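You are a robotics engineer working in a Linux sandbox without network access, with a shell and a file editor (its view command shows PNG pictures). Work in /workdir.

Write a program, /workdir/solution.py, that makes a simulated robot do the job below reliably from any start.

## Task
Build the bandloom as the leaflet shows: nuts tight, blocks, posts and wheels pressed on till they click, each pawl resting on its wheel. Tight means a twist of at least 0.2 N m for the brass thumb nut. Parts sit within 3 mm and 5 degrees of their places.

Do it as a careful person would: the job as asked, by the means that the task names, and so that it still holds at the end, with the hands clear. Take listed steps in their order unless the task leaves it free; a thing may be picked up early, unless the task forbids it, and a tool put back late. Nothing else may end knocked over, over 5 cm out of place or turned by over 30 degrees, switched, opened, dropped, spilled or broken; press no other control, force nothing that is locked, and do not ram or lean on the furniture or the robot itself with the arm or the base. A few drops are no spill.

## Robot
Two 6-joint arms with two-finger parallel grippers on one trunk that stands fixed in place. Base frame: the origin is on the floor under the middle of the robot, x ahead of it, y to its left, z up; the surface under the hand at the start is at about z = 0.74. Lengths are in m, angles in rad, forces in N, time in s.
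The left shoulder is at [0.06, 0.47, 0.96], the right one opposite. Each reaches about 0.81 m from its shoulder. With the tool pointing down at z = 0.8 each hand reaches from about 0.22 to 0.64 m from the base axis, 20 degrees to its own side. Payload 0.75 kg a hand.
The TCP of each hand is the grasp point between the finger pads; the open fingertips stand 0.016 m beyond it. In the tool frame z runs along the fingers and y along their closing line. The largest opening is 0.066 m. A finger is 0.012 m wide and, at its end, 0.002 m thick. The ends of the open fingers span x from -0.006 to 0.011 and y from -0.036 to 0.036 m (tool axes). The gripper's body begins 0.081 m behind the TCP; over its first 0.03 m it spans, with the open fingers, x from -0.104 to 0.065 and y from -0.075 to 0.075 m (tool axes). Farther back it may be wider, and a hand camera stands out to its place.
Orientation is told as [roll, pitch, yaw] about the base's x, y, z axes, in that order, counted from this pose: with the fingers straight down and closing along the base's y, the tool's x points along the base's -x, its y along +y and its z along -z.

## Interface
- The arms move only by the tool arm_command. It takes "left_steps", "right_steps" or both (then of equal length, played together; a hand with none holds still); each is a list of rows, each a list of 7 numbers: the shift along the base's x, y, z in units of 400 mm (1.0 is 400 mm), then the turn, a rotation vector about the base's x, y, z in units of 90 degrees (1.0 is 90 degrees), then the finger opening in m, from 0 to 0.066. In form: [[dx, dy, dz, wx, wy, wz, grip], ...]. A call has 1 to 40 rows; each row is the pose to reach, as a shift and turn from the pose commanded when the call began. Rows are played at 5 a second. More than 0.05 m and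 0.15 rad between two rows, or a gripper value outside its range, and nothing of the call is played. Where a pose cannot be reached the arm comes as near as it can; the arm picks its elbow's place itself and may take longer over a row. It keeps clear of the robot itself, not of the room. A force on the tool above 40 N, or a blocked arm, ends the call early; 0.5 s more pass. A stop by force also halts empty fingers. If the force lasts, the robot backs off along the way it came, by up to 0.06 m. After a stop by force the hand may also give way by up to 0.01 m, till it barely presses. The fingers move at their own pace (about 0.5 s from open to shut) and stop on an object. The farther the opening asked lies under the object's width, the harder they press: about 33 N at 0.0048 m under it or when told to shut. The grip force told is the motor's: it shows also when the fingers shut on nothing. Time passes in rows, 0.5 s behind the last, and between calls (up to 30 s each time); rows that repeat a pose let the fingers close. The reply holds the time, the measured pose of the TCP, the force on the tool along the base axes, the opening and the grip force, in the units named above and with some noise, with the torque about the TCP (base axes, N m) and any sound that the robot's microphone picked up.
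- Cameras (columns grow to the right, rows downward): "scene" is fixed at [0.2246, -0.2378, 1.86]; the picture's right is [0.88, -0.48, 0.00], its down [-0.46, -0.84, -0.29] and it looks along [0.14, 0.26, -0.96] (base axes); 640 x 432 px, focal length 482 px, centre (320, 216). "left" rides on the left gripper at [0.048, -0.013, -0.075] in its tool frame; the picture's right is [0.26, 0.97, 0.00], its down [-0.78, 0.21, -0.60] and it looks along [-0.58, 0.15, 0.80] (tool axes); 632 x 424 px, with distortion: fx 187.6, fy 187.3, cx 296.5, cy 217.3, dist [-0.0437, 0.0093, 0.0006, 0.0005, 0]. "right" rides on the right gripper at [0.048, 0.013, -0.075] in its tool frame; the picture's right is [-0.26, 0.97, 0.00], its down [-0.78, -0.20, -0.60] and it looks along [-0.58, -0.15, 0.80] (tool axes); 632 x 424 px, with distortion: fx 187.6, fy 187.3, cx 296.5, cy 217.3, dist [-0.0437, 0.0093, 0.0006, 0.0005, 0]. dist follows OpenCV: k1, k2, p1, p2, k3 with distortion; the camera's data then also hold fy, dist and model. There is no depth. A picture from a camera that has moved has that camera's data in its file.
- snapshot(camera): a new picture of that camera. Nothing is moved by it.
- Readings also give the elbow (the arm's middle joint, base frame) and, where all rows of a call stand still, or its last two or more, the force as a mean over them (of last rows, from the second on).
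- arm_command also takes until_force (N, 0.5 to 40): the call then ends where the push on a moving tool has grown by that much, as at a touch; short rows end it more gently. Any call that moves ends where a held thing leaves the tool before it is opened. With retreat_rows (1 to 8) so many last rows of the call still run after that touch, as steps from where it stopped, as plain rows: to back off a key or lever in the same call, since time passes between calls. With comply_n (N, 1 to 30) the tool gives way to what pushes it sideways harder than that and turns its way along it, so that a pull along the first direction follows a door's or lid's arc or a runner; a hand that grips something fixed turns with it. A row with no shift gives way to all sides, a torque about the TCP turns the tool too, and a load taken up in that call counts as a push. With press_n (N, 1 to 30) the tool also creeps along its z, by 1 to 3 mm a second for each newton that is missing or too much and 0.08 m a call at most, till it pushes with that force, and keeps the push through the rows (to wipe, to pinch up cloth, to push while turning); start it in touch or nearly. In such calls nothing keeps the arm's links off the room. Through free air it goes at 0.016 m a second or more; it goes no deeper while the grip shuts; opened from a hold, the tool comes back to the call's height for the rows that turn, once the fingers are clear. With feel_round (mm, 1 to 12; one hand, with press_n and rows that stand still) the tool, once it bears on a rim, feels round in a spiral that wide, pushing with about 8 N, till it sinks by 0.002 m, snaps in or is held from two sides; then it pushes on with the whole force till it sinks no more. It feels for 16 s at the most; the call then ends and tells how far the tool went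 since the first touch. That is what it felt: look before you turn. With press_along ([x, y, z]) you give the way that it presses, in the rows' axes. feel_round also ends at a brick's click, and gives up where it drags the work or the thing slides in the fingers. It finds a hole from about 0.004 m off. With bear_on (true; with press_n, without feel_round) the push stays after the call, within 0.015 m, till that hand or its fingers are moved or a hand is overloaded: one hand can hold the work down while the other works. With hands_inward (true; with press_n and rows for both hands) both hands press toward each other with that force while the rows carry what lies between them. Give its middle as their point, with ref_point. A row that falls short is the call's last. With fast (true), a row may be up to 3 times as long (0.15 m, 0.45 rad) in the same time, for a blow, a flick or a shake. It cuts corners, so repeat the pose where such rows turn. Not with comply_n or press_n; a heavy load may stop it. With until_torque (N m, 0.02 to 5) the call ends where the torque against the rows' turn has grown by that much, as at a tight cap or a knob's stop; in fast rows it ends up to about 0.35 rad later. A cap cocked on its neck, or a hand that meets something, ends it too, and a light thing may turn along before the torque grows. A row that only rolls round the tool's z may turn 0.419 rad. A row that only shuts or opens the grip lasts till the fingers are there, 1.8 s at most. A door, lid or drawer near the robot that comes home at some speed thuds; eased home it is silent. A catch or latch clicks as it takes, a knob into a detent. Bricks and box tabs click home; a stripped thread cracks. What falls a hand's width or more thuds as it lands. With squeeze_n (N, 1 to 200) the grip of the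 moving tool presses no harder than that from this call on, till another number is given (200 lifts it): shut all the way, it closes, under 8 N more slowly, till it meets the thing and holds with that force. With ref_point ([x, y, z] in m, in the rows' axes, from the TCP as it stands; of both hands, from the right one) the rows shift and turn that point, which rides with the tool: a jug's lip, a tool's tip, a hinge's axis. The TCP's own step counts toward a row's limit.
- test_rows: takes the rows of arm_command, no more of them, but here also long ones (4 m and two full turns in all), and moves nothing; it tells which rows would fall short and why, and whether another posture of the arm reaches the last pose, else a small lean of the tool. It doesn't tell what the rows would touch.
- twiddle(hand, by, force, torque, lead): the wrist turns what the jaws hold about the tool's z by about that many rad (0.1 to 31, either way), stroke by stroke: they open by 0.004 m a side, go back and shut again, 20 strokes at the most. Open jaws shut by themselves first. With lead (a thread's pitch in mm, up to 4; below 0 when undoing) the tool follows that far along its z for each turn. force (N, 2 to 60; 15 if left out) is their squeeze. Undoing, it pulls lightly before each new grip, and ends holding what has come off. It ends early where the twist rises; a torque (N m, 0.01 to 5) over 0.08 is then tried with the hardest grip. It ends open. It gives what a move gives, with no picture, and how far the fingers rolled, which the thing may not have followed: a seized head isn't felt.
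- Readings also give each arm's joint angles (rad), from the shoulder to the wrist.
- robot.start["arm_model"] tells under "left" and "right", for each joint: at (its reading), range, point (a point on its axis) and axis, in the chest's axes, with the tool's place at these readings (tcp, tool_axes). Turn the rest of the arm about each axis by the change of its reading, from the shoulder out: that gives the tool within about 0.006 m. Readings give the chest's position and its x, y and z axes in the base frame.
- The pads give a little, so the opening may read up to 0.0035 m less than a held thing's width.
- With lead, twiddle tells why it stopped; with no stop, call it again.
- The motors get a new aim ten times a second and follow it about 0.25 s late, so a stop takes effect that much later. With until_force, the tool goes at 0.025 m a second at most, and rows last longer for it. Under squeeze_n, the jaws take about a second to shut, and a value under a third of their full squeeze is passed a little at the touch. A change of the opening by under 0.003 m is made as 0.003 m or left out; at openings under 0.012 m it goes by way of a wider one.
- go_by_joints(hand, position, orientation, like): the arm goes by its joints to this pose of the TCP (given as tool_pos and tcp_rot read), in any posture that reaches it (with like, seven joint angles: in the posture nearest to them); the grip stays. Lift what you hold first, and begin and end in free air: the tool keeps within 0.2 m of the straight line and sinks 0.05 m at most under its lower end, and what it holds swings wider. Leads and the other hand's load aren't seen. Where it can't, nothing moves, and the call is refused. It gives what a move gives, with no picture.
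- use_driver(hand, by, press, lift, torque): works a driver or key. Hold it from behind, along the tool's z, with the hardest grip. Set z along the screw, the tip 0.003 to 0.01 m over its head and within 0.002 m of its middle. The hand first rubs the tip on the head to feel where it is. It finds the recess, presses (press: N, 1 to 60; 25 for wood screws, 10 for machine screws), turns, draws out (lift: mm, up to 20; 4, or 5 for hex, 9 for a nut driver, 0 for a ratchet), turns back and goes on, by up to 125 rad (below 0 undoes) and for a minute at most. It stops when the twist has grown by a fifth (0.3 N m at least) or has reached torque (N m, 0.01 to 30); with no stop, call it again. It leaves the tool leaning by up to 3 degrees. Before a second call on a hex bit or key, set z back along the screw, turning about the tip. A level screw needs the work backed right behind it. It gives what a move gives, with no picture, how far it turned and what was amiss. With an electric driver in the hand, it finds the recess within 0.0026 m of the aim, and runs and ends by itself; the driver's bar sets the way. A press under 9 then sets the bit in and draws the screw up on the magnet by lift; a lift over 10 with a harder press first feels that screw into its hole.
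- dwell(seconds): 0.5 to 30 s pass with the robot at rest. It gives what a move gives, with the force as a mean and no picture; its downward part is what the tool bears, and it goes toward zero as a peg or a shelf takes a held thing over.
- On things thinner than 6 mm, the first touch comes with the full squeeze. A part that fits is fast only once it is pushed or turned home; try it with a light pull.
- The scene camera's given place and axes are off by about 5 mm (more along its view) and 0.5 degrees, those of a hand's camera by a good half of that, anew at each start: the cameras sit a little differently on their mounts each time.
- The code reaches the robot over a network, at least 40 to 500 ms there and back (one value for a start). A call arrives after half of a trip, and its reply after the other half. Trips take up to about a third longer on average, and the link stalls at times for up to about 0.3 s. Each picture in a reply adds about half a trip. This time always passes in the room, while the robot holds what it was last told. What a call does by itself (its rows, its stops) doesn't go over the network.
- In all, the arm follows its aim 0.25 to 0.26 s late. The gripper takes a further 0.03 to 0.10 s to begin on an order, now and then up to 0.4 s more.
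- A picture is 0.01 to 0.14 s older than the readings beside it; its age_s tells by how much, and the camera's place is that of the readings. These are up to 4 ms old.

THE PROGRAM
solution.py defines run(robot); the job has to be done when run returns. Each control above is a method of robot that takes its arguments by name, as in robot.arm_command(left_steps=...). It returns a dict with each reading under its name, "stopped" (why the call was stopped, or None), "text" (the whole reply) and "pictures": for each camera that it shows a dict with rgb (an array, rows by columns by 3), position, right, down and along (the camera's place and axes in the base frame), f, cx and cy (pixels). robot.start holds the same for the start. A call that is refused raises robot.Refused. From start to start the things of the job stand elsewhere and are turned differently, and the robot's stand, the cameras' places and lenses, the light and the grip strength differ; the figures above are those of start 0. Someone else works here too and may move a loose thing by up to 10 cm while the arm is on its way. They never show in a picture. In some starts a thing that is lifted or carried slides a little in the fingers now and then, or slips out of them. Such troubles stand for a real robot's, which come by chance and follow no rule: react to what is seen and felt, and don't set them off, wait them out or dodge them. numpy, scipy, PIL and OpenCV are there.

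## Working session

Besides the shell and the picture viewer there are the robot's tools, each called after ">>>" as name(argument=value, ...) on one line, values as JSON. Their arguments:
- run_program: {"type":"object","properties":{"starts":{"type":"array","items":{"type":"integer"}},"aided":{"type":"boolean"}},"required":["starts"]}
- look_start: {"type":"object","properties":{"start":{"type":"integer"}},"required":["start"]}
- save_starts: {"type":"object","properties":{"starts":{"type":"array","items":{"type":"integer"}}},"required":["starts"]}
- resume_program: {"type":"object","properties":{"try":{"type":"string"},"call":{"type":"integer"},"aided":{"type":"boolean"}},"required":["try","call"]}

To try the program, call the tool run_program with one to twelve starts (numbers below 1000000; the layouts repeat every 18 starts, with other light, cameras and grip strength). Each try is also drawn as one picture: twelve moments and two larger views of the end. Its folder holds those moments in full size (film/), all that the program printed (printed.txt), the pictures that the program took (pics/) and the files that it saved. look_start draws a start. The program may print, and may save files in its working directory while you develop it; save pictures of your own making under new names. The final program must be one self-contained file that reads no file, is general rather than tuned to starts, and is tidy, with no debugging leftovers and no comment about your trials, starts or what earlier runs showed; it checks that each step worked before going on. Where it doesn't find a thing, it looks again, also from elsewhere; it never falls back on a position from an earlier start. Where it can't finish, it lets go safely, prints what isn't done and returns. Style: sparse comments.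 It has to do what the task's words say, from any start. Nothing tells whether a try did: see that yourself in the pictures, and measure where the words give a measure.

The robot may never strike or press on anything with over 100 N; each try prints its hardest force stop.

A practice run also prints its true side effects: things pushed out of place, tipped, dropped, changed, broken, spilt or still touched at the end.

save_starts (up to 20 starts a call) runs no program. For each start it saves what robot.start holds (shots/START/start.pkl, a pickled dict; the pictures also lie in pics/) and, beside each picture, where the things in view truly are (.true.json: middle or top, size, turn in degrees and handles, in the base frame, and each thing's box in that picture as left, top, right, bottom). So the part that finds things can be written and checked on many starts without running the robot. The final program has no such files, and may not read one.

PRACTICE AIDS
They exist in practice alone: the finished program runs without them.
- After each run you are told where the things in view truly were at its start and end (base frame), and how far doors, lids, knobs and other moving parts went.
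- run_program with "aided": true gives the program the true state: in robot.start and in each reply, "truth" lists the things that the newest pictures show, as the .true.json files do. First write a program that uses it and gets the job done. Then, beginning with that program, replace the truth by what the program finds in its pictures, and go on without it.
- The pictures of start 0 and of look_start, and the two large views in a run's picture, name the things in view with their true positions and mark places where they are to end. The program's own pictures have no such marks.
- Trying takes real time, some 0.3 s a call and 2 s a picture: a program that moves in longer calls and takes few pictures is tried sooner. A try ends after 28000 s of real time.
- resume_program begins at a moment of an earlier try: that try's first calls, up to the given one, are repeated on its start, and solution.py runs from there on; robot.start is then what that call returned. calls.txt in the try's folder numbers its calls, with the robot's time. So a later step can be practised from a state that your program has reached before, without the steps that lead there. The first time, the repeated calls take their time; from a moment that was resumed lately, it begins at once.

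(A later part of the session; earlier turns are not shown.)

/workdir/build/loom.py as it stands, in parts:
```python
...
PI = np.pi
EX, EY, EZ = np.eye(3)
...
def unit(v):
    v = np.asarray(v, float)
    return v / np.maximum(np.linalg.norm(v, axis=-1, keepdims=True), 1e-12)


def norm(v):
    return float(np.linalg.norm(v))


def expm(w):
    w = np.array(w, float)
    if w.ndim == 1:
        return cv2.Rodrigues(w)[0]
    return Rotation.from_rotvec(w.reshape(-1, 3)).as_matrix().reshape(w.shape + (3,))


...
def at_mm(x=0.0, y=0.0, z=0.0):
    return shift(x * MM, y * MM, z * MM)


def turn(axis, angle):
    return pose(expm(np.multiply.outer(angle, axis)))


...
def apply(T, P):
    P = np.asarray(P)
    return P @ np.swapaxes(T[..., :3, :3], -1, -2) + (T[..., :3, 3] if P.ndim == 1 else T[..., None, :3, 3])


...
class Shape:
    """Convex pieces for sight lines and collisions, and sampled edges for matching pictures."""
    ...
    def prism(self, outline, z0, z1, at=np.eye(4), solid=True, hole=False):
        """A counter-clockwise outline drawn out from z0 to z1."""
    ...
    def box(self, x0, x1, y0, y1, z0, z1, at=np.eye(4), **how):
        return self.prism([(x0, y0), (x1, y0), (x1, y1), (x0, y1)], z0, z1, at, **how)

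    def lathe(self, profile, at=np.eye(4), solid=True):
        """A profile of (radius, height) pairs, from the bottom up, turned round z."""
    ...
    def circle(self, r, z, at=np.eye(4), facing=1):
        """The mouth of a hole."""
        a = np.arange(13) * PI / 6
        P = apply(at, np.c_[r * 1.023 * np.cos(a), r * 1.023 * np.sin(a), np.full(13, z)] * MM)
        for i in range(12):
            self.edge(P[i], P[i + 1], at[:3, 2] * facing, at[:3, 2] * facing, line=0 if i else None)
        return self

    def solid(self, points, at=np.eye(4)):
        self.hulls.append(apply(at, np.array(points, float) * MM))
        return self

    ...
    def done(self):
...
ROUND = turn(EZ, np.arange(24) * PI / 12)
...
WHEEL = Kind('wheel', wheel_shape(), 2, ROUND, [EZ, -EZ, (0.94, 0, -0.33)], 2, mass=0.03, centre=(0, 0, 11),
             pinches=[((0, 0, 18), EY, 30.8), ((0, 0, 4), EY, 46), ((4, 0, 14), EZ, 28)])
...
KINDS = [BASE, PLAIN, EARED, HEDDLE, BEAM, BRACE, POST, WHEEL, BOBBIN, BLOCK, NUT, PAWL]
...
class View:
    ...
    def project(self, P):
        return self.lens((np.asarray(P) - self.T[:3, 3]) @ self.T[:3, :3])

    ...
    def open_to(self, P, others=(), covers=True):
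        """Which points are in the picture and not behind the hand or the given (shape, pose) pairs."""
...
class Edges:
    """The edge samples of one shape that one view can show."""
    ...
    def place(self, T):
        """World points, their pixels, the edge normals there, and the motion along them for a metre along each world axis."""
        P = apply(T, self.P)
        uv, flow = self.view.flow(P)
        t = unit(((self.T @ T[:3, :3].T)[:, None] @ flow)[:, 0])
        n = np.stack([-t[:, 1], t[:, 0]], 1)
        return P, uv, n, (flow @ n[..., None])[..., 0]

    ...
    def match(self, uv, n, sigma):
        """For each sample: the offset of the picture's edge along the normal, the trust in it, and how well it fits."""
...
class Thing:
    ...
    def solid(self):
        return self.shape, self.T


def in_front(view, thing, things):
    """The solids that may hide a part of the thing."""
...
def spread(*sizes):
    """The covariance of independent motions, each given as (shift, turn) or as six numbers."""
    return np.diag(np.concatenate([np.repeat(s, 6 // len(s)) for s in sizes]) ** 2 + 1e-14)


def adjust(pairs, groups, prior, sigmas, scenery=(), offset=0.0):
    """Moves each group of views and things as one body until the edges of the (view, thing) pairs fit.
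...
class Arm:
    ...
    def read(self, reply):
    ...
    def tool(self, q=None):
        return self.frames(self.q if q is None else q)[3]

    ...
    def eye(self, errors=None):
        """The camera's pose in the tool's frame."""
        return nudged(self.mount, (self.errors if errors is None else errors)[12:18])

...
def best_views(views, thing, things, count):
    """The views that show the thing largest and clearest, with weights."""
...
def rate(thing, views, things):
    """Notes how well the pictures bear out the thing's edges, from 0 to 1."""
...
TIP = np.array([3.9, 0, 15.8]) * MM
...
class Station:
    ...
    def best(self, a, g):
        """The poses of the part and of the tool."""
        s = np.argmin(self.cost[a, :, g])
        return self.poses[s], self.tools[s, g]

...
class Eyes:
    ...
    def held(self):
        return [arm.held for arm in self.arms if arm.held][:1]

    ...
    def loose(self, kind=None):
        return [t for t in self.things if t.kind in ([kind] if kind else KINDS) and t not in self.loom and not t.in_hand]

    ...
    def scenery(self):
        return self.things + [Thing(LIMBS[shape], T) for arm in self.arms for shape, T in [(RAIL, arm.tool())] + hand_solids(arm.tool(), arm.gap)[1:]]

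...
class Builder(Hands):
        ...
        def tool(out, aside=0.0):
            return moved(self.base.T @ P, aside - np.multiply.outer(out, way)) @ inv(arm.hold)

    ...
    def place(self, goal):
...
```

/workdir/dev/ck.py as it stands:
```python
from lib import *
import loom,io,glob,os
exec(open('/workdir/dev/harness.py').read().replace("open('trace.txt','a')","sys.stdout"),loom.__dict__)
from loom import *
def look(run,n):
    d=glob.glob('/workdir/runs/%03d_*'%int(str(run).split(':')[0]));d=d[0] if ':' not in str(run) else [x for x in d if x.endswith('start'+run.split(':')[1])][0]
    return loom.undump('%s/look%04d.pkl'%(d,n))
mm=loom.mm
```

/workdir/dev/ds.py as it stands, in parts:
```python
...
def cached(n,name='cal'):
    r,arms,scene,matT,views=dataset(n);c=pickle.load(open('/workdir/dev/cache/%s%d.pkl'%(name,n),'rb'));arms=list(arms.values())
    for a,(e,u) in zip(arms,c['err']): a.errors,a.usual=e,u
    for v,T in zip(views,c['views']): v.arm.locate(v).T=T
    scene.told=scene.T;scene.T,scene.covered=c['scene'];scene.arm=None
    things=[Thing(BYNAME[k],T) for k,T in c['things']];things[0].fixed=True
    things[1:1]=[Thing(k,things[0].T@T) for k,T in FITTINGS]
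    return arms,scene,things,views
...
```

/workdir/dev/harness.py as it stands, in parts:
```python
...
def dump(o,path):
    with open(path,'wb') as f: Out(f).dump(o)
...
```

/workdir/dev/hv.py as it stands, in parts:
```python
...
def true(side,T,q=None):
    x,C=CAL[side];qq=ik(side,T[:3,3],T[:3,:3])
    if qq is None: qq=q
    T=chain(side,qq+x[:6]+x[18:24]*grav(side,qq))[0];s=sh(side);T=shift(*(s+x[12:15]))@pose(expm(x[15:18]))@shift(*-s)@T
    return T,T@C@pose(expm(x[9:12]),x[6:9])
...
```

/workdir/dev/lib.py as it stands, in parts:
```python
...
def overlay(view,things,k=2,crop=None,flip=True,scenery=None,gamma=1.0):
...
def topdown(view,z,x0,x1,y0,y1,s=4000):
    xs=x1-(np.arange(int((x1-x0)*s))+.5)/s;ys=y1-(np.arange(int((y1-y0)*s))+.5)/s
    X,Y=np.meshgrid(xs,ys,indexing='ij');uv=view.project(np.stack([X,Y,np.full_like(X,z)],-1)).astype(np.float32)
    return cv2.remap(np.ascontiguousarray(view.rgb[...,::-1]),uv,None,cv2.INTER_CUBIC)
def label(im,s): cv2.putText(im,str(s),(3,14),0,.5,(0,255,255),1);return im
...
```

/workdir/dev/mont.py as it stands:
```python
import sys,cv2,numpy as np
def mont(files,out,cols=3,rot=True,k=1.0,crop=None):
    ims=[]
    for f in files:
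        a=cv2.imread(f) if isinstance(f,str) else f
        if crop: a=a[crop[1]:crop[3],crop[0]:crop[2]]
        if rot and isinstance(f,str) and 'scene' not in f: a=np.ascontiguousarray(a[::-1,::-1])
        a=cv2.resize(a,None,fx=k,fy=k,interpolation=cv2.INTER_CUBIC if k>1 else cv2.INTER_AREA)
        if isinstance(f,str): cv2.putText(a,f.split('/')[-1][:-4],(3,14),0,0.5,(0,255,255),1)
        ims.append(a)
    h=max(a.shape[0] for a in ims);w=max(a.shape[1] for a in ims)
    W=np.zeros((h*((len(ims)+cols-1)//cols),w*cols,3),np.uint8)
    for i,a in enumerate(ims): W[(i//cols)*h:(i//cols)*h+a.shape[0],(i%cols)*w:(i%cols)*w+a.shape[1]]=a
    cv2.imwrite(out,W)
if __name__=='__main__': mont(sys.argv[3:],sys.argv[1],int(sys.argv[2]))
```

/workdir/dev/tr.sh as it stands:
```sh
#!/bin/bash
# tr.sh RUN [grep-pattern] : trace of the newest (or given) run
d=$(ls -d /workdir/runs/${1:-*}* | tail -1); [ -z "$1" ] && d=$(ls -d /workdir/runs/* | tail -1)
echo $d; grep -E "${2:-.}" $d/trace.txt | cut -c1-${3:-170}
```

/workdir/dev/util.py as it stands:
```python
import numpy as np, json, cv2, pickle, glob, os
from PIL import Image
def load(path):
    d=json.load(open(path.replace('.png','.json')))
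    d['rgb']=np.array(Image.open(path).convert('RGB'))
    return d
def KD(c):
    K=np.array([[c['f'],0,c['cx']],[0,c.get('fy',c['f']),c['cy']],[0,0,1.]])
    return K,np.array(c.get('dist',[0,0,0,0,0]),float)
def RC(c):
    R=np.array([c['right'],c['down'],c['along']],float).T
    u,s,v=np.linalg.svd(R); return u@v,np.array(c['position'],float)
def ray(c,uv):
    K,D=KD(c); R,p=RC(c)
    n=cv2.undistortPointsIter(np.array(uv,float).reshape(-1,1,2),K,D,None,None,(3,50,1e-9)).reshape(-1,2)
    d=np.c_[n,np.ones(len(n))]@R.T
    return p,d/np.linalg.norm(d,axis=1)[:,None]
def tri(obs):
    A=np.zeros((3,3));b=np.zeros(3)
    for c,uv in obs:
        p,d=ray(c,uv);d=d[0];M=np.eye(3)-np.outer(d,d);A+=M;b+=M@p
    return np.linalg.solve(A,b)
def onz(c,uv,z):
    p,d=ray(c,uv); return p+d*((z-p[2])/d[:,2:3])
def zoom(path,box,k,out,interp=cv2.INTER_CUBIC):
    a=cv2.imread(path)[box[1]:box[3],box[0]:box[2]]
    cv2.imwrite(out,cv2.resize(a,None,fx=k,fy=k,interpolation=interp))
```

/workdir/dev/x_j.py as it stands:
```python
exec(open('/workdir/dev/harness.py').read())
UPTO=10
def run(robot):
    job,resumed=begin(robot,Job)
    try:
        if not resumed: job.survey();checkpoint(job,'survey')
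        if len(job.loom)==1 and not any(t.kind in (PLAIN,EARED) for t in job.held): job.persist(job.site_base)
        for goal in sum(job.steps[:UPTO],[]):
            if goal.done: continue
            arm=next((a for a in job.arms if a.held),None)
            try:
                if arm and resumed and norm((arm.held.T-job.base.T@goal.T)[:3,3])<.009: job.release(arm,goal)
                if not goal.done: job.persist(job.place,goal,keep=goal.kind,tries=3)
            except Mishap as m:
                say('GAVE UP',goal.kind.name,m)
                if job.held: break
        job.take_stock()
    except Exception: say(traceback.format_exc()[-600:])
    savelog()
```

```bash
cd /workdir; ls shots | head -30; python - <<'E'
import json,glob
seen={}
for f in sorted(glob.glob('shots/*/pics/*.true.json')):
    d=json.load(open(f))
    d=d if isinstance(d,list) else d.get('things',d)
    for t in d:
        n=t.get('name')
        seen.setdefault(n,[]).append(t)
for n,l in seen.items():
    print(n,len(l),{k:v for k,v in l[0].items() if k not in('name','box')})
E
ls runs/038_start0 | grep -v look; cat dev/x_j.py | head -3
```

```text
0
1
10
11
12
13
14
15
16
17
2
3
4
5
6
7
8
9
band loom base 54 {'centre': [0.53, 0.092, 0.779], 'size': [0.304, 0.231, 0.061], 'yaw': -90.0, 'tilt': 0, 'foot_top_z': [0.749, 0.81]}
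eared loom side 54 {'centre': [0.431, 0.501, 0.793], 'size': [0.296, 0.082, 0.089], 'yaw': 174.0, 'tilt': 0, 'foot_top_z': [0.749, 0.838]}
plain loom side 54 {'centre': [0.495, 0.367, 0.786], 'size': [0.296, 0.064, 0.075], 'yaw': 180.0, 'tilt': 0, 'foot_top_z': [0.749, 0.824]}
notched brace 108 {'centre': [0.559, -0.226, 0.76], 'size': [0.198, 0.012, 0.022], 'yaw': 0.0, 'tilt': 0, 'foot_top_z': [0.749, 0.771]}
round warp beam 108 {'centre': [0.558, -0.109, 0.771], 'size': [0.028, 0.028, 0.2], 'yaw': -90.0, 'tilt': 90, 'foot_top_z': [0.755, 0.786]}
orange pawl 108 {'centre': [0.357, -0.269, 0.755], 'size': [0.05, 0.017, 0.012], 'yaw': 180.0, 'tilt': 180, 'foot_top_z': [0.749, 0.761]}
white rigid heddle 54 {'centre': [0.555, 0.289, 0.794], 'size': [0.008, 0.2, 0.082], 'yaw': -90.0, 'tilt': 0, 'foot_top_z': [0.753, 0.835]}
yellow weft bobbin 54 {'centre': [0.444, -0.389, 0.755], 'size': [0.032, 0.032, 0.055], 'yaw': 178.0, 'tilt': 90, 'foot_top_z': [0.734, 0.776]}
brass thumb nut 108 {'centre': [0.359, 0.233, 0.756], 'size': [0.027, 0.027, 0.014], 'yaw': 171.0, 'tilt': 0, 'foot_top_z': [0.749, 0.763]}
black ratchet wheel 108 {'centre': [0.313, 0.107, 0.762], 'size': [0.047, 0.047, 0.028], 'yaw': 105.0, 'tilt': 21, 'foot_top_z': [0.738, 0.785]}
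bearing block 54 {'centre': [0.38, -0.073, 0.756], 'size': [0.028, 0.014, 0.033], 'yaw': 170.0, 'tilt': 90, 'foot_top_z': [0.749, 0.763]}
calls.txt
film
film.png
log.pkl
pics
printed.txt
solution.py
trace.txt
exec(open('/workdir/dev/harness.py').read())
UPTO=10
def run(robot):
```

```bash
cd /workdir/dev; cat lib.py; bash tr.sh 038 "wheel|hover|spiral|tap|hold|pinch" 130 | sed -n 1,200p | awk '/plan wheel/{f=1} f' | head -70
```

```text
import sys,glob,json
sys.path.insert(0,'/workdir/build')
from loom import *
from util import load
from mont import mont
def overlay(view,things,k=2,crop=None,flip=True,scenery=None,gamma=1.0):
    im=view.rgb[...,::-1]
    if gamma!=1: im=(255*(im/255.)**gamma).astype(np.uint8)
    im=cv2.resize(np.ascontiguousarray(im),None,fx=k,fy=k,interpolation=cv2.INTER_CUBIC)
    for t in things:
        e=Edges(view,t.shape,t.T,in_front(view,t,things if scenery is None else scenery),not getattr(t,'in_hand',False))
        if not len(e): continue
        P,uv,n,G=e.place(t.T)
        for (u,v),o in zip((uv+.5)*k-.5,e.outline): cv2.circle(im,(int(u*16),int(v*16)),10,(0,255,0) if o else (255,200,0),-1,cv2.LINE_AA,4)
    if crop is not None:
        x0,y0,x1,y1=[int(c*k) for c in crop];m=max(0,-x0,-y0,x1-im.shape[1],y1-im.shape[0])
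        im=cv2.copyMakeBorder(im,m,m,m,m,0)[y0+m:y1+m,x0+m:x1+m]
    return np.ascontiguousarray(im[::-1,::-1]) if flip else np.ascontiguousarray(im)
def topdown(view,z,x0,x1,y0,y1,s=4000):
    xs=x1-(np.arange(int((x1-x0)*s))+.5)/s;ys=y1-(np.arange(int((y1-y0)*s))+.5)/s
    X,Y=np.meshgrid(xs,ys,indexing='ij');uv=view.project(np.stack([X,Y,np.full_like(X,z)],-1)).astype(np.float32)
    return cv2.remap(np.ascontiguousarray(view.rgb[...,::-1]),uv,None,cv2.INTER_CUBIC)
def label(im,s): cv2.putText(im,str(s),(3,14),0,.5,(0,255,255),1);return im
def truth(n): return json.load(open('/workdir/shots/%d/pics/000_scene.true.json'%(n%18)))['things']
[943] plan wheel 1.9 ['L31']
[952]   close left wheel miss 0.6 -0.4 -0.1 -1.1 0.9 -3.5 gap 29.3 30.8 33.5
[954]   hold -0.4 0.4 1.9 -3.2 -3.9 8.6 fit 0.60
[954] == checkpoint 953 holding wheel cpu 15
[954] plan wheel 0.7 ['L29']
[956]   hold 0.7 -0.6 -0.9 17.5 22.8 -25.1 fit 0.58
[958]   hold 0.7 -0.4 -0.6 10.6 31.2 -21.4 fit 0.61
[962]   hover 1.5 -15.1 2.0 6.1 -3.8 0.5
[963]   tap 1.2 -14.7 -2.7 -5.1 -4.0 -6.1 [-2.5  0.2 -0.9]
[965]   hold 0.1 1.0 -2.0 -184.6 172.3 -28.4 fit 0.68
[965]   spiral -1.3 -11.7 3.7 162.9 -184.0 -57.0 [-0.1 -1.6 -4. ]
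[966]   tap 0.5 -6.3 2.1 0.9 -1.3 -5.0 [-0.4 -0.2 -1.6]
[967]   tap 1.5 -0.8 1.4 3.0 -1.9 -5.3 [-1.3  0.5  3.5]
[967] == checkpoint 967 inserted wheel cpu 16
[979]   pinch 47.1 32.8 -1.2 0.5 0.0 0.5 2.6 -19.5
[981] == checkpoint 981 placed wheel cpu 17
[984] plan wheel 1.7 ['R31']
[991]   close right wheel miss -0.1 -0.5 0.8 5.6 -0.4 -5.9 gap 30.4 30.8 33.0
[993]   hold 1.6 -0.4 -0.0 -13.2 26.8 -0.9 fit 0.50
[993] == checkpoint 992 holding wheel cpu 18
[993] plan wheel 0.8 ['R30']
[996]   hold 0.3 -1.1 -0.3 23.0 20.4 -41.5 fit 0.55
[998]   hold 0.1 -0.2 0.0 9.4 24.4 -9.3 fit 0.58
[1002]   hover -1.5 -17.9 0.9 -0.1 2.5 2.9
[1003]   tap -0.7 -15.3 -0.5 -4.0 -3.6 2.7 [-0.2  0.4 -0.2]
[1004]   tap -0.8 -12.8 -0.2 -1.7 -2.2 5.3 [0.6 4.6 0.1]
[1005]   tap -0.2 -12.7 -0.2 -2.0 -6.5 7.8 [-2.3 -2.9 -0.6]
[1007]   hold -0.2 -0.2 0.0 5.9 -2.9 -4.5 fit 0.57
[1007]   spiral 1.8 -14.4 -2.2 -6.1 2.0 10.3 [-2.5 -5.7 -0.7]
[1008]   tap 0.1 -12.9 -1.2 -4.7 -7.8 7.1 [-2.   0.3 -1.5]
[1010]   hold -0.2 -0.0 0.3 2.7 6.5 -2.5 fit 0.57
[1010]   spiral 0.7 -14.3 -0.9 1.3 1.7 10.7 [-0.7  3.1 -2.4]
[1011]   tap -0.9 -13.1 -1.3 -4.9 -2.0 6.1 [-0.6  1.5 -1.1]
[1013]   hold 0.1 0.0 -0.1 1.9 -7.5 1.7 fit 0.58
[1017]   hover 0.2 -13.6 -0.1 -0.7 -1.1 -3.1
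[1018]   tap -2.4 -13.0 -0.2 -1.5 0.1 8.1 [0.1 3.6 0.7]
[1020]   hold -0.1 -0.0 0.1 -0.5 0.8 1.9 fit 0.58
[1020]   spiral 2.0 -14.4 -0.3 -2.1 -2.3 -2.2 [-2.5 -6.2  0.8]
[1021]   tap -2.2 -13.1 -0.4 -2.2 3.3 5.5 [-0.7  4.3 -0.7]
[1023]   hold -0.1 -0.0 0.2 1.7 -2.0 0.2 fit 0.58
[1023]   spiral 1.5 -14.6 -0.2 -7.9 3.8 6.5 [-0.5  7.  -0.4]
[1024]   tap 1.3 -13.4 -1.5 -4.0 -5.1 7.4 [-1.4  1.9 -0.7]
[1026]   hold 0.1 0.0 -0.2 -0.2 -1.2 1.4 fit 0.58
[1028]   hover 0.5 -15.3 -0.0 3.2 1.4 -4.1
[1029]   tap 0.4 -13.2 -0.8 -3.3 -3.7 -0.3 [-0.3  1.6 -0.6]
[1030]   tap -0.0 -13.1 -0.7 -4.0 -6.0 7.7 [-1.2 -0.7 -0.7]
[1032]   hold -0.1 -0.1 0.1 2.3 9.8 -2.6 fit 0.59
[1032]   spiral 0.6 -14.4 -0.0 5.6 4.9 15.1 [ 0.2  6.6 -3.3]
[1033]   tap 0.1 -13.2 -0.2 -6.4 -3.1 10.8 [-1.5  1.4 -0.8]
[1035]   hold 0.1 0.0 0.0 -0.7 -5.8 2.7 fit 0.57
[1035]   spiral 1.1 -14.5 1.3 -10.8 -0.0 -0.5 [-2.6 -1.7 -3.1]
[1036]   tap -2.6 -13.2 0.9 -5.4 6.6 3.9 [-0.2  4.6  0. ]
[1038]   hold 0.1 -0.0 -0.1 4.8 -4.3 -2.2 fit 0.59
[1042]   hover 0.9 -16.1 -1.6 -1.5 -2.5 0.3
[1043]   tap 0.5 -13.6 -2.3 -3.8 -4.9 4.4 [-0.5  3.  -1.6]
[1044]   tap -0.6 -13.4 0.2 -3.8 -4.6 4.5 [-0.3  2.3 -0.4]
[1046]   hold -0.1 0.0 0.3 0.9 4.9 3.4 fit 0.57
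[1046]   spiral 0.0 -14.4 0.5 1.4 6.5 2.5 [-1.7 -1.6  0.3]
[1047]   tap -0.9 -13.1 0.3 -1.1 -4.7 3.3 [-2.  -1.1  0.3]
[1049]   hold -0.9 -0.7 0.4 -5.6 30.1 -15.1 fit 0.57
[1049]   spiral 0.7 -14.7 -3.2 21.4 -14.1 16.3 [-3.1 -4.1  1.5]
[1050]   tap -1.7 -13.4 1.9 -1.9 2.6 9.7 [-1.1  1.6 -1.4]
[1051] MISHAP the wheel does not go in
[1052] plan wheel 0.9 ['R30']
[1054]   hold 1.2 -0.1 2.5 -6.6 -40.3 1.6 fit 0.56
[1056]   hold -0.2 0.2 0.1 3.0 -23.4 2.2 fit 0.60
[1060]   hover 3.2 -17.9 -2.7 -3.7 -7.1 -1.8
[1061]   tap -0.9 -13.4 -0.6 -4.0 0.0 -2.9 [-0.7  0.2 -1.2]
[1062]   tap -2.3 -13.2 0.1 1.0 0.9 9.3 [-2.   0.3 -0.9]
[1064]   hold -0.6 0.1 0.6 -3.1 -19.2 8.9 fit 0.57
```

```bash
cd /workdir/dev; cat > z.py <<'E'
# z.py RUN n... : zoom on the held (or nearest) thing, plain and with overlay
from ck import *
def zoom(run,n,r=60,k=5,thing=None,gamma=.55):
    d=glob.glob('/workdir/runs/%03d_*'%int(str(run).split(':')[0]));d=d[0] if ':' not in str(run) else [x for x in d if x.endswith('start'+run.split(':')[1])][0]
    n=min((int(f[-8:-4]) for f in glob.glob(d+'/look*.pkl')),key=lambda m:abs(m-n))
    job,v=look(run,n);t=thing(job) if thing else job.held[0] if job.held else min((t for t in job.things if t.kind in KINDS[1:]),key=lambda t:norm(t.centre-apply(v.arm.tool(),TIP)))
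    u=v.project(t.centre);c=(u[0]-r,u[1]-r,u[0]+r,u[1]+r)
    return [label(overlay(v,x,k,c,scenery=job.scenery(),gamma=gamma),n) for x in ([],[t]+[x for x in job.loom if x is not t])]
if __name__=='__main__':
    r=int(os.environ.get('R',60))
    ims=[zoom(sys.argv[1],int(n),r,220/r) for n in sys.argv[2:]]
    mont([i[0] for i in ims]+[i[1] for i in ims],'/tmp/a.png',len(ims))
E
R=75 python z.py 38 945 954 993 1013
```

```text
(no output)
```

View /tmp/a.png

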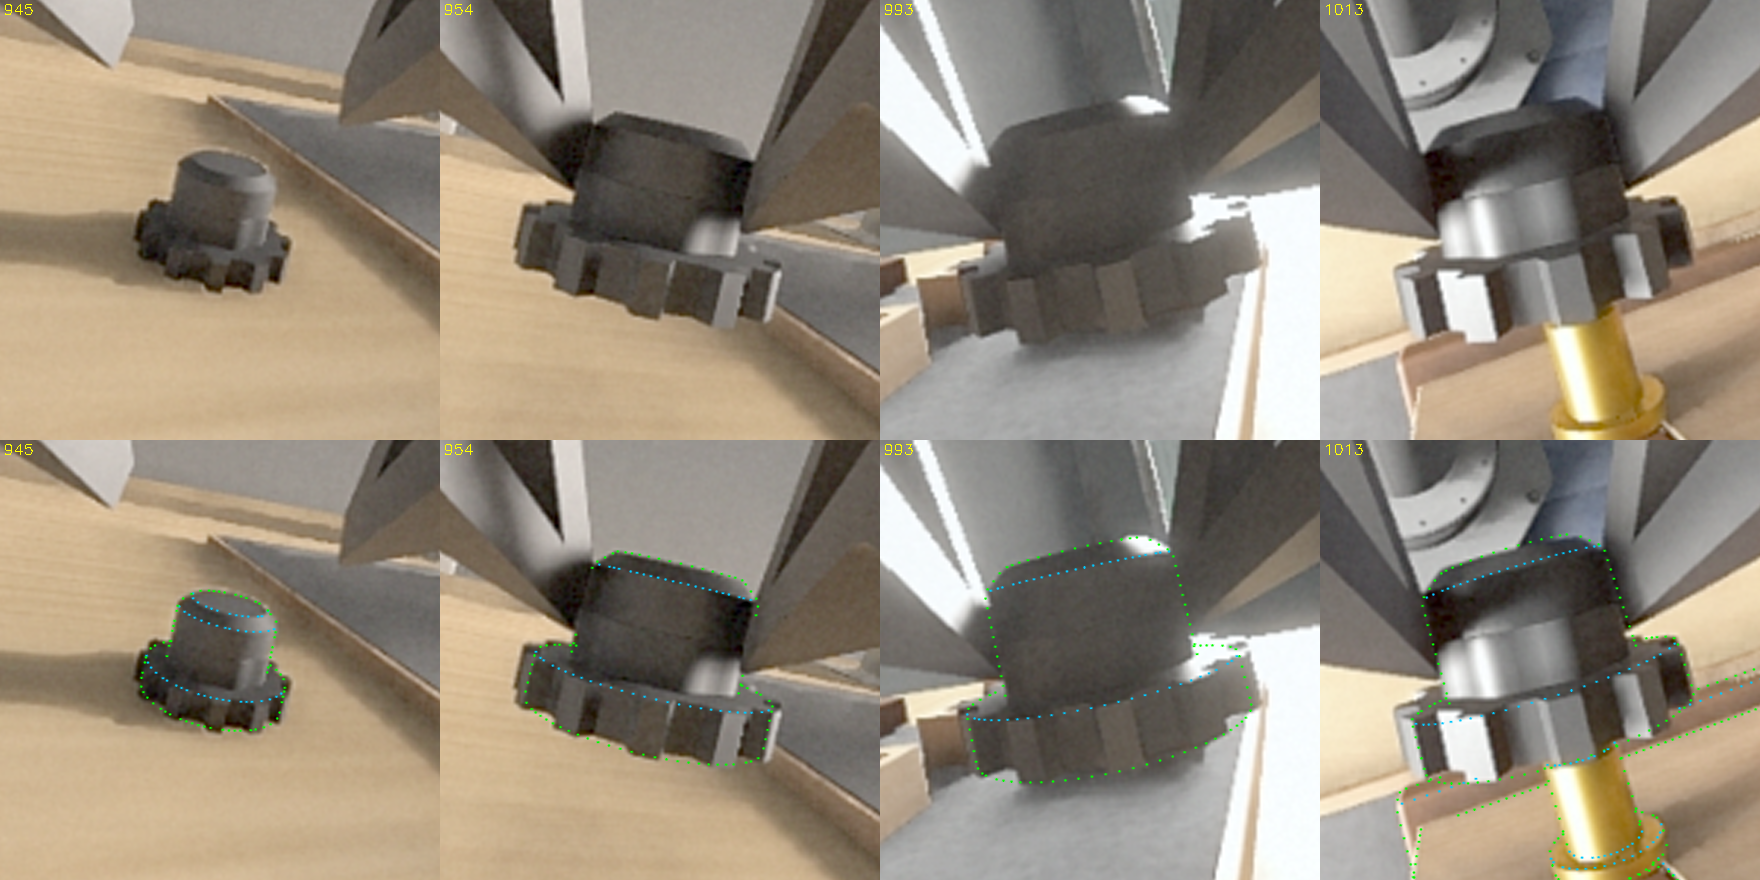

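```bash
cd /workdir/dev; cat ds.py; cat > t_w.py <<'E'
from ds import *
ims=[]
for n in range(18):
    try: arms,scene,things,views=cached(n,'found')
    except Exception as e: continue
    for t in things:
        if t.kind is WHEEL and abs(t.T[2,2])>.99:
            for v in views:
                ray=v.T[:3,3]-t.centre
                if unit(ray)[2]>.88 and v.open_to(t.centre+np.array([[0,0,0],[.02,0,0],[-.02,0,0],[0,.02,0],[0,-.02,0]])).all():
                    c=apply(t.T,(0,0,.008 if t.T[2,2]>0 else 0))
                    im=topdown(v,c[2],c[0]-.03,c[0]+.03,c[1]-.03,c[1]+.03,5000)
                    ims.append((norm(ray),label((255*(im/255.)**.5).astype(np.uint8),'%d %.0f %.0f'%(n,t.T[2,2],norm(ray)*1e3))))
ims.sort(key=lambda x:x[0]);print(len(ims))
mont([i for _,i in ims[:10]],'/tmp/a.png',5)
E
python t_w.py
```

```text
from lib import *
def folder(n): return '/workdir/runs/%s_start%d'%('015' if n==1 else '016' if n<10 else '017',n)
class FakeRobot:
    class Refused(Exception): pass
    def __init__(s,start): s.start=start
def asview(d):
    v=View.__new__(View);v.__dict__.update(d);v.maps={};return v
def dataset(n):
    d=pickle.load(open(folder(n)+'/data.pkl','rb'));robot=FakeRobot(d['start'])
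    arms={s:Arm(robot,s) for s in ('left','right')}
    views=[asview(v) for v in d['views']]
    for v in views: v.arm=arms[v.arm]
    return robot,arms,asview(d['scene']),d['mat'],views
def store(n,arms,scene,things,views,name='cal'):
    os.makedirs('/workdir/dev/cache',exist_ok=True)
    pickle.dump(dict(err=[(a.errors,a.usual) for a in arms],scene=(scene.T,scene.covered),things=[(t.kind.name,t.T) for t in things],views=[v.T for v in views]),open('/workdir/dev/cache/%s%d.pkl'%(name,n),'wb'))
BYNAME={k.name:k for k in KINDS+[SHEET,LEAFLET]}
def cached(n,name='cal'):
    r,arms,scene,matT,views=dataset(n);c=pickle.load(open('/workdir/dev/cache/%s%d.pkl'%(name,n),'rb'));arms=list(arms.values())
    for a,(e,u) in zip(arms,c['err']): a.errors,a.usual=e,u
    for v,T in zip(views,c['views']): v.arm.locate(v).T=T
    scene.told=scene.T;scene.T,scene.covered=c['scene'];scene.arm=None
    things=[Thing(BYNAME[k],T) for k,T in c['things']];things[0].fixed=True
    things[1:1]=[Thing(k,things[0].T@T) for k,T in FITTINGS]
    return arms,scene,things,views
NAMES={'base':BASE,'eared':EARED,'plain':PLAIN,'heddle':HEDDLE,'beam':BEAM,'brace':BRACE,'post':POST,'wheel':WHEEL,'bobbin':BOBBIN,'block':BLOCK,'nut':NUT,'pawl':PAWL}
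def kindof(name): return next((k for w,k in NAMES.items() if w in name),None)
def alltruth(n):
    out=[]
    for c in ('scene','left','right'):
        for t in json.load(open('/workdir/shots/%d/pics/000_%s.true.json'%(n%18,c)))['things']:
            if not any(o['name']==t['name'] and o['centre']==t['centre'] for o in out): out.append(t)
    return out
32
```

View /tmp/a.png

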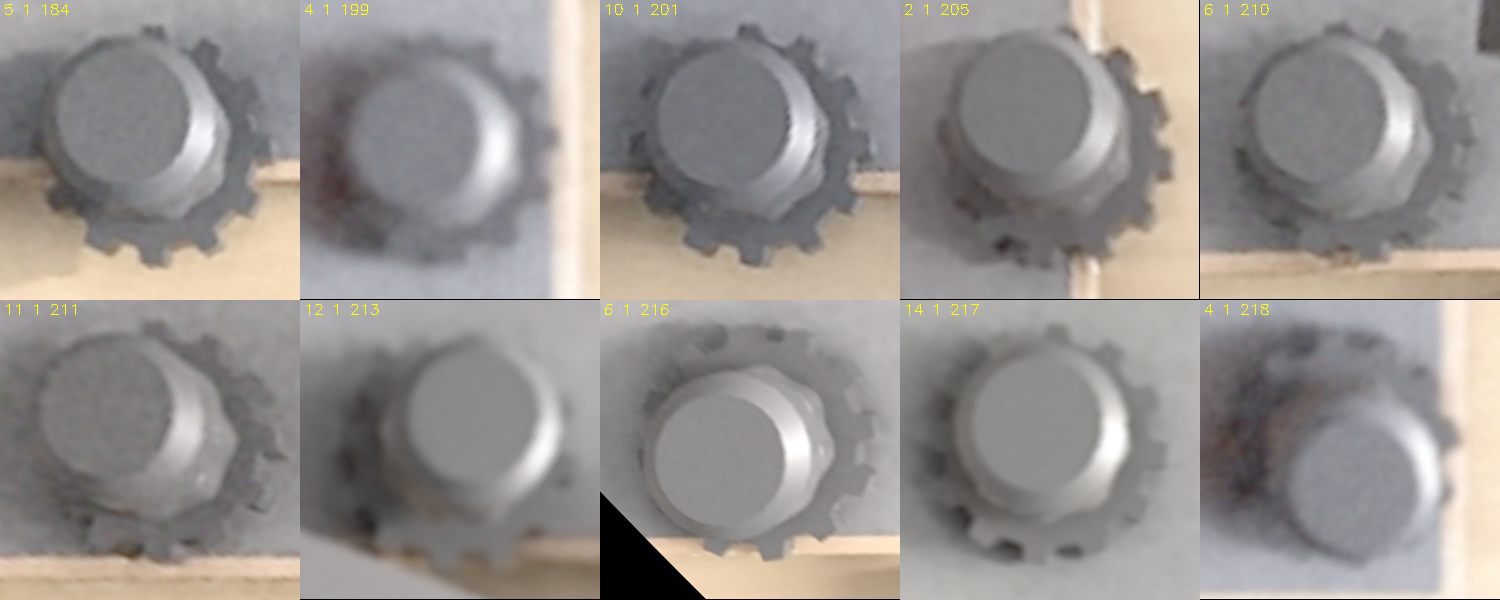

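```bash
cd /workdir/dev; cat > t_w2.py <<'E'
from ds import *
from ck import look
names='ring tipx half slant len disc oct octz hub hubz top'.split()
p0=np.array([19.5,20.8,2.2,0.0,2.5,8,15,16,15,25,12.])
def model(p):
    ring,tipx,half,slant,ln,disc,oc,octz,hub,hubz,top=p
    s=Shape(1.5)
    s.count=lambda L:max(1,int(round((L+.13)/1.5)))
    s.lathe([(hub,octz),(hub,hubz),(top,28)]).circle(6.2,0,facing=-1)
    s.prism(ring*ROUND[::2,:2,0]@expm(EZ*PI/12)[:2,:2]/np.cos(PI/12),0,disc)
    for T in ROUND[::2]: s.box(-ln,ln,-half,half,0.0,disc,T@at_mm(tipx)@turn(EZ,slant/5))
    return s.done()
def edges(view,shape,T,others,covers):
    e=Edges(view,shape,T,others,covers);e.i=np.argmin(((e.P[:,None]-shape.P)**2).sum(2)+((e.T[:,None]-shape.T)**2).sum(2),1) if len(e) else [];return e
data=[]
for n in range(18):
    arms,scene,things,views=cached(n,'found')
    for t in things:
        if t.kind is WHEEL and t.T[2,2]>.99: data.append([t,best_views(views,t,things,6)[0],things,'s%d'%n])
for n in (944,945,946,954,956,958,985,986,987,993,996,998,1013,1020,1054,1056):
    try: job,v=look(38,n)
    except Exception: continue
    t=job.held[0] if job.held else min(job.loose(WHEEL),key=lambda t:norm(t.centre-v.T[:3,3]))
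    data.append([t,[v],job.scenery(),'h%d'%n])
def phase(t,views,things,shape):
    t.shape=shape;best=[]
    for a in np.arange(8)*PI/48:
        u=copy.copy(t);u.T=t.T@turn(EZ,a);rest=[x for x in things if x is not t]
        adjust([(v,u) for v in views],[[u]],spread((.002,.04)),(2.5,2,1.5,1.2,1),rest);best.append((rate(u,views,rest),u.T))
    f,t.T=max(best,key=lambda x:x[0]);return f,np.mean([b[0] for b in best])
p=p0.copy()
for sl in (-2,-1,0,1,2):
    p[3]=sl;S=model(p);print(sl,np.mean([phase(copy.copy(t),v,[x for x in th if x is not t],S) for t,v,th,_ in data[::4]],0))
pickle.dump(0,open('/tmp/x','wb'))
import builtins
def solve(p,its):
  for it in range(its):
    S=model(p);dS=[(model(p+1e-3*e).P-S.P)/1e-3 for e in np.eye(len(p))]
    H=np.eye(len(p))*1.;b=np.zeros(len(p));fits=[]
    for t,views,things,nm in data:
        rest=[x for x in things if x is not t]
        if it%3==0: phase(t,views,things,S)
        t.shape=S;adjust([(v,t) for v in views],[[t]],spread((.002,.04)),(1.5,1.2,1),rest);fits.append(rate(t,views,rest))
        Js,rs,ws=[],[],[]
        for v in views:
            e=edges(v,S,t.T,in_front(v,t,things),not t.in_hand)
            if len(e)<5: continue
            P,uv,n,G=e.place(t.T);r,w,_=e.match(uv,n,1.2)
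            Js.append(np.c_[np.array([((d[e.i]@t.T[:3,:3].T)*G).sum(1) for d in dS]).T,G*1e-3,np.cross(P-t.centre,G)*.05]);rs.append(r);ws.append(w)
        J,r,w=map(np.concatenate,(Js,rs,ws));h=(J.T*w)@J;g=J.T@(w*r);k=len(p);h[k:,k:]+=np.eye(6)*.1
        H+=h[:k,:k]-h[:k,k:]@np.linalg.solve(h[k:,k:],h[k:,:k]);b+=g[:k]-h[:k,k:]@np.linalg.solve(h[k:,k:],g[k:])
    p=p+1.4*np.linalg.solve(H+20*np.eye(len(p)),b);print(it,'%.3f %.3f'%(np.mean(fits[:-12]),np.mean(fits[-12:])),dict(zip(names,p.round(2).tolist())),flush=True)
  return p
p=p0.copy();p[3]=float(sys.argv[1]);p=solve(p,8)
ims=[]
for t,v,th,nm in data:
    if nm in ('h945','h954','h993','h1013','h958'):
        u=v[0].project(t.centre);ims.append(overlay(v[0],[t],3.5,(u[0]-70,u[1]-60,u[0]+70,u[1]+60),scenery=th,gamma=.55))
mont(ims[:4],'/tmp/a.png',4)
E
time python t_w2.py 0
```

```text
-2 [0.5531 0.5178]
-1 [0.5557 0.5216]
0 [0.5582 0.523 ]
1 [0.5564 0.5201]
2 [0.5462 0.5174]
0 0.540 0.522 {'ring': 19.73, 'tipx': 20.74, 'half': 2.39, 'slant': 0.09, 'len': 2.85, 'disc': 7.78, 'oct': 15.0, 'octz': 16.24, 'hub': 15.4, 'hubz': 24.71, 'top': 12.06}
1 0.553 0.519 {'ring': 19.88, 'tipx': 20.51, 'half': 2.47, 'slant': 0.17, 'len': 3.18, 'disc': 7.58, 'oct': 15.0, 'octz': 16.27, 'hub': 15.57, 'hubz': 24.67, 'top': 12.09}
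2 0.558 0.519 {'ring': 20.0, 'tipx': 20.16, 'half': 2.51, 'slant': 0.23, 'len': 3.57, 'disc': 7.49, 'oct': 15.0, 'octz': 16.28, 'hub': 15.63, 'hubz': 24.65, 'top': 12.11}
3 0.563 0.517 {'ring': 20.09, 'tipx': 19.73, 'half': 2.56, 'slant': 0.33, 'len': 4.01, 'disc': 7.46, 'oct': 15.0, 'octz': 16.3, 'hub': 15.64, 'hubz': 24.62, 'top': 12.15}
4 0.563 0.518 {'ring': 20.16, 'tipx': 19.45, 'half': 2.59, 'slant': 0.38, 'len': 4.28, 'disc': 7.47, 'oct': 15.0, 'octz': 16.32, 'hub': 15.65, 'hubz': 24.61, 'top': 12.15}
5 0.563 0.520 {'ring': 20.2, 'tipx': 19.36, 'half': 2.59, 'slant': 0.43, 'len': 4.38, 'disc': 7.46, 'oct': 15.0, 'octz': 16.32, 'hub': 15.65, 'hubz': 24.61, 'top': 12.13}
6 0.563 0.519 {'ring': 20.24, 'tipx': 19.32, 'half': 2.62, 'slant': 0.47, 'len': 4.41, 'disc': 7.47, 'oct': 15.0, 'octz': 16.3, 'hub': 15.64, 'hubz': 24.6, 'top': 12.12}
7 0.562 0.524 {'ring': 20.27, 'tipx': 19.3, 'half': 2.63, 'slant': 0.51, 'len': 4.42, 'disc': 7.49, 'oct': 15.0, 'octz': 16.3, 'hub': 15.65, 'hubz': 24.59, 'top': 12.13}
real	1m38.296s
user	1m37.314s
sys	0m0.431s
```

View /tmp/a.png

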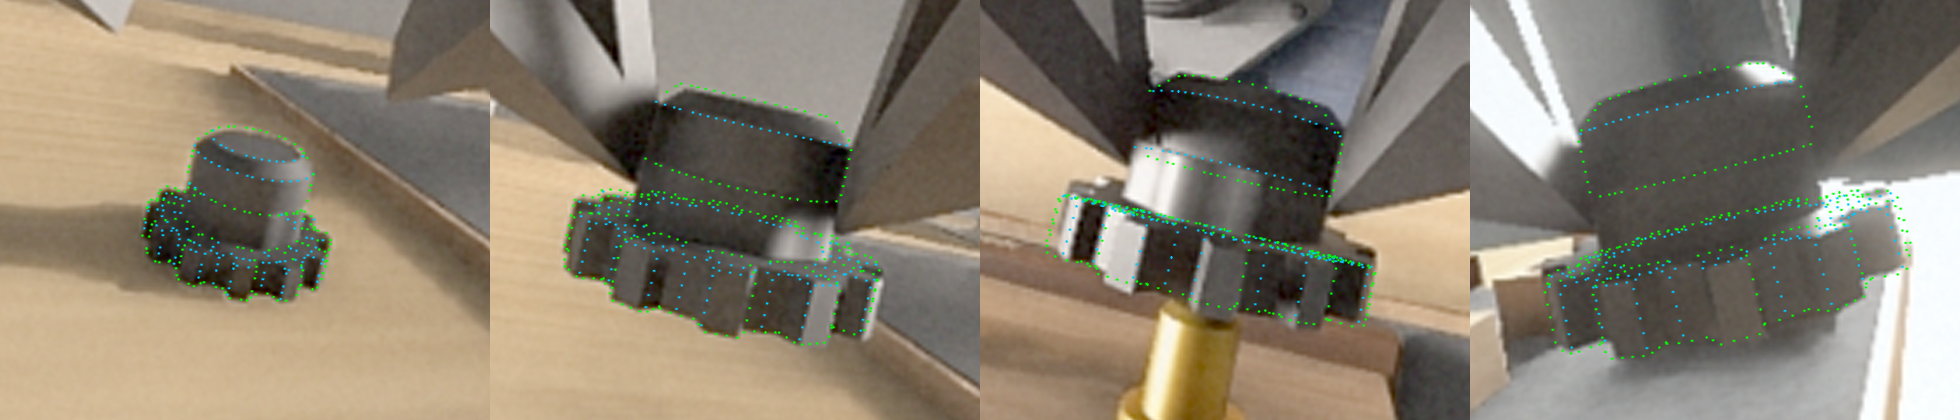

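```bash
cd /workdir/dev; python - <<'E'
s=open('t_w2.py').read()
a=s.index("names=");b=s.index("def edges")
s=s[:a]+'''names='x1 y1 x2 y2 x3 y3 x4 y4 disc hub hubz top H'.split()
p0=np.array([20,-2.8,23.3,-2.2,23.3,2.6,20,2.6,7.8,15.2,25,12.,28])
def model(p):
    disc,hub,hubz,top,H=p[8:]
    s=Shape(1.5)
    s.count=lambda L:max(1,int(round((L+.13)/1.5)))
    s.lathe([(hub,disc),(hub,hubz),(top,H)]).circle(6.2,0,facing=-1)
    s.prism(np.concatenate([p[:8].reshape(4,2)@T[:2,:2].T for T in ROUND[::2]]),0,disc,solid=False).lathe([(19.5,0),(19.5,disc)],solid=True) if 0 else 0
    s.prism(np.concatenate([p[:8].reshape(4,2)@T[:2,:2].T for T in ROUND[::2]]),0,disc,solid=False)
    for T in ROUND[::2]: s.solid([(x,y,z) for x,y in list(p[:8].reshape(4,2))+[(0,0)] for z in (0,disc)],T)
    s.solid([(*(T[:2,:2]@p[i:i+2]),z) for T in ROUND[::2] for i in (0,6) for z in (0,disc)])
    return s.done()
'''+s[b:]
a=s.index("p=p0.copy()\nfor sl");b=s.index("def solve")
s=s[:a]+"data=data[:-12:4]+data[-12:]\n"+s[b:]
s=s.replace("p[3]=float(sys.argv[1]);","").replace("range(18)","range(0,18)").replace("np.arange(8)*PI/48","np.arange(10)*PI/60").replace("solve(p,8)","solve(p,10)").replace("+20*np.eye","+6*np.eye").replace("dict(zip(names,p.round(2).tolist()))","p.round(2)")
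s=s.replace("b=np.zeros(len(p));","b=np.zeros(len(p));H[-1,-1]=1e4;")
open('t_w2.py','w').write(s)
E
time python t_w2.py
```

```text
0 0.654 0.670 [20.32 -2.78 23.81 -2.05 23.66  2.38 20.24  2.86  7.99 15.35 24.96 12.05 28.  ]
1 0.666 0.706 [20.42 -2.76 24.   -1.94 23.73  2.35 20.33  3.01  8.04 15.4  24.98 12.06 28.01]
2 0.669 0.711 [20.47 -2.72 24.04 -1.87 23.74  2.41 20.37  3.08  8.05 15.41 24.98 12.05 28.01]
3 0.671 0.715 [20.46 -2.71 24.05 -1.85 23.75  2.41 20.38  3.08  8.04 15.42 24.98 12.06 28.01]
4 0.670 0.716 [20.48 -2.71 24.05 -1.84 23.75  2.42 20.37  3.09  8.04 15.43 24.99 12.05 28.02]
5 0.669 0.717 [20.49 -2.7  24.05 -1.81 23.74  2.44 20.36  3.1   8.04 15.43 25.   12.05 28.02]
6 0.670 0.718 [20.48 -2.73 24.06 -1.85 23.75  2.4  20.37  3.07  8.04 15.43 24.99 12.06 28.02]
7 0.671 0.718 [20.46 -2.75 24.04 -1.89 23.74  2.37 20.37  3.04  8.04 15.43 24.98 12.05 28.02]
8 0.670 0.718 [20.46 -2.77 24.04 -1.92 23.75  2.34 20.37  3.01  8.04 15.43 25.   12.06 28.03]
9 0.668 0.717 [20.45 -2.78 24.05 -1.94 23.74  2.32 20.38  3.    8.05 15.43 25.01 12.06 28.03]
real	0m34.524s
user	0m36.663s
sys	0m0.314s
```

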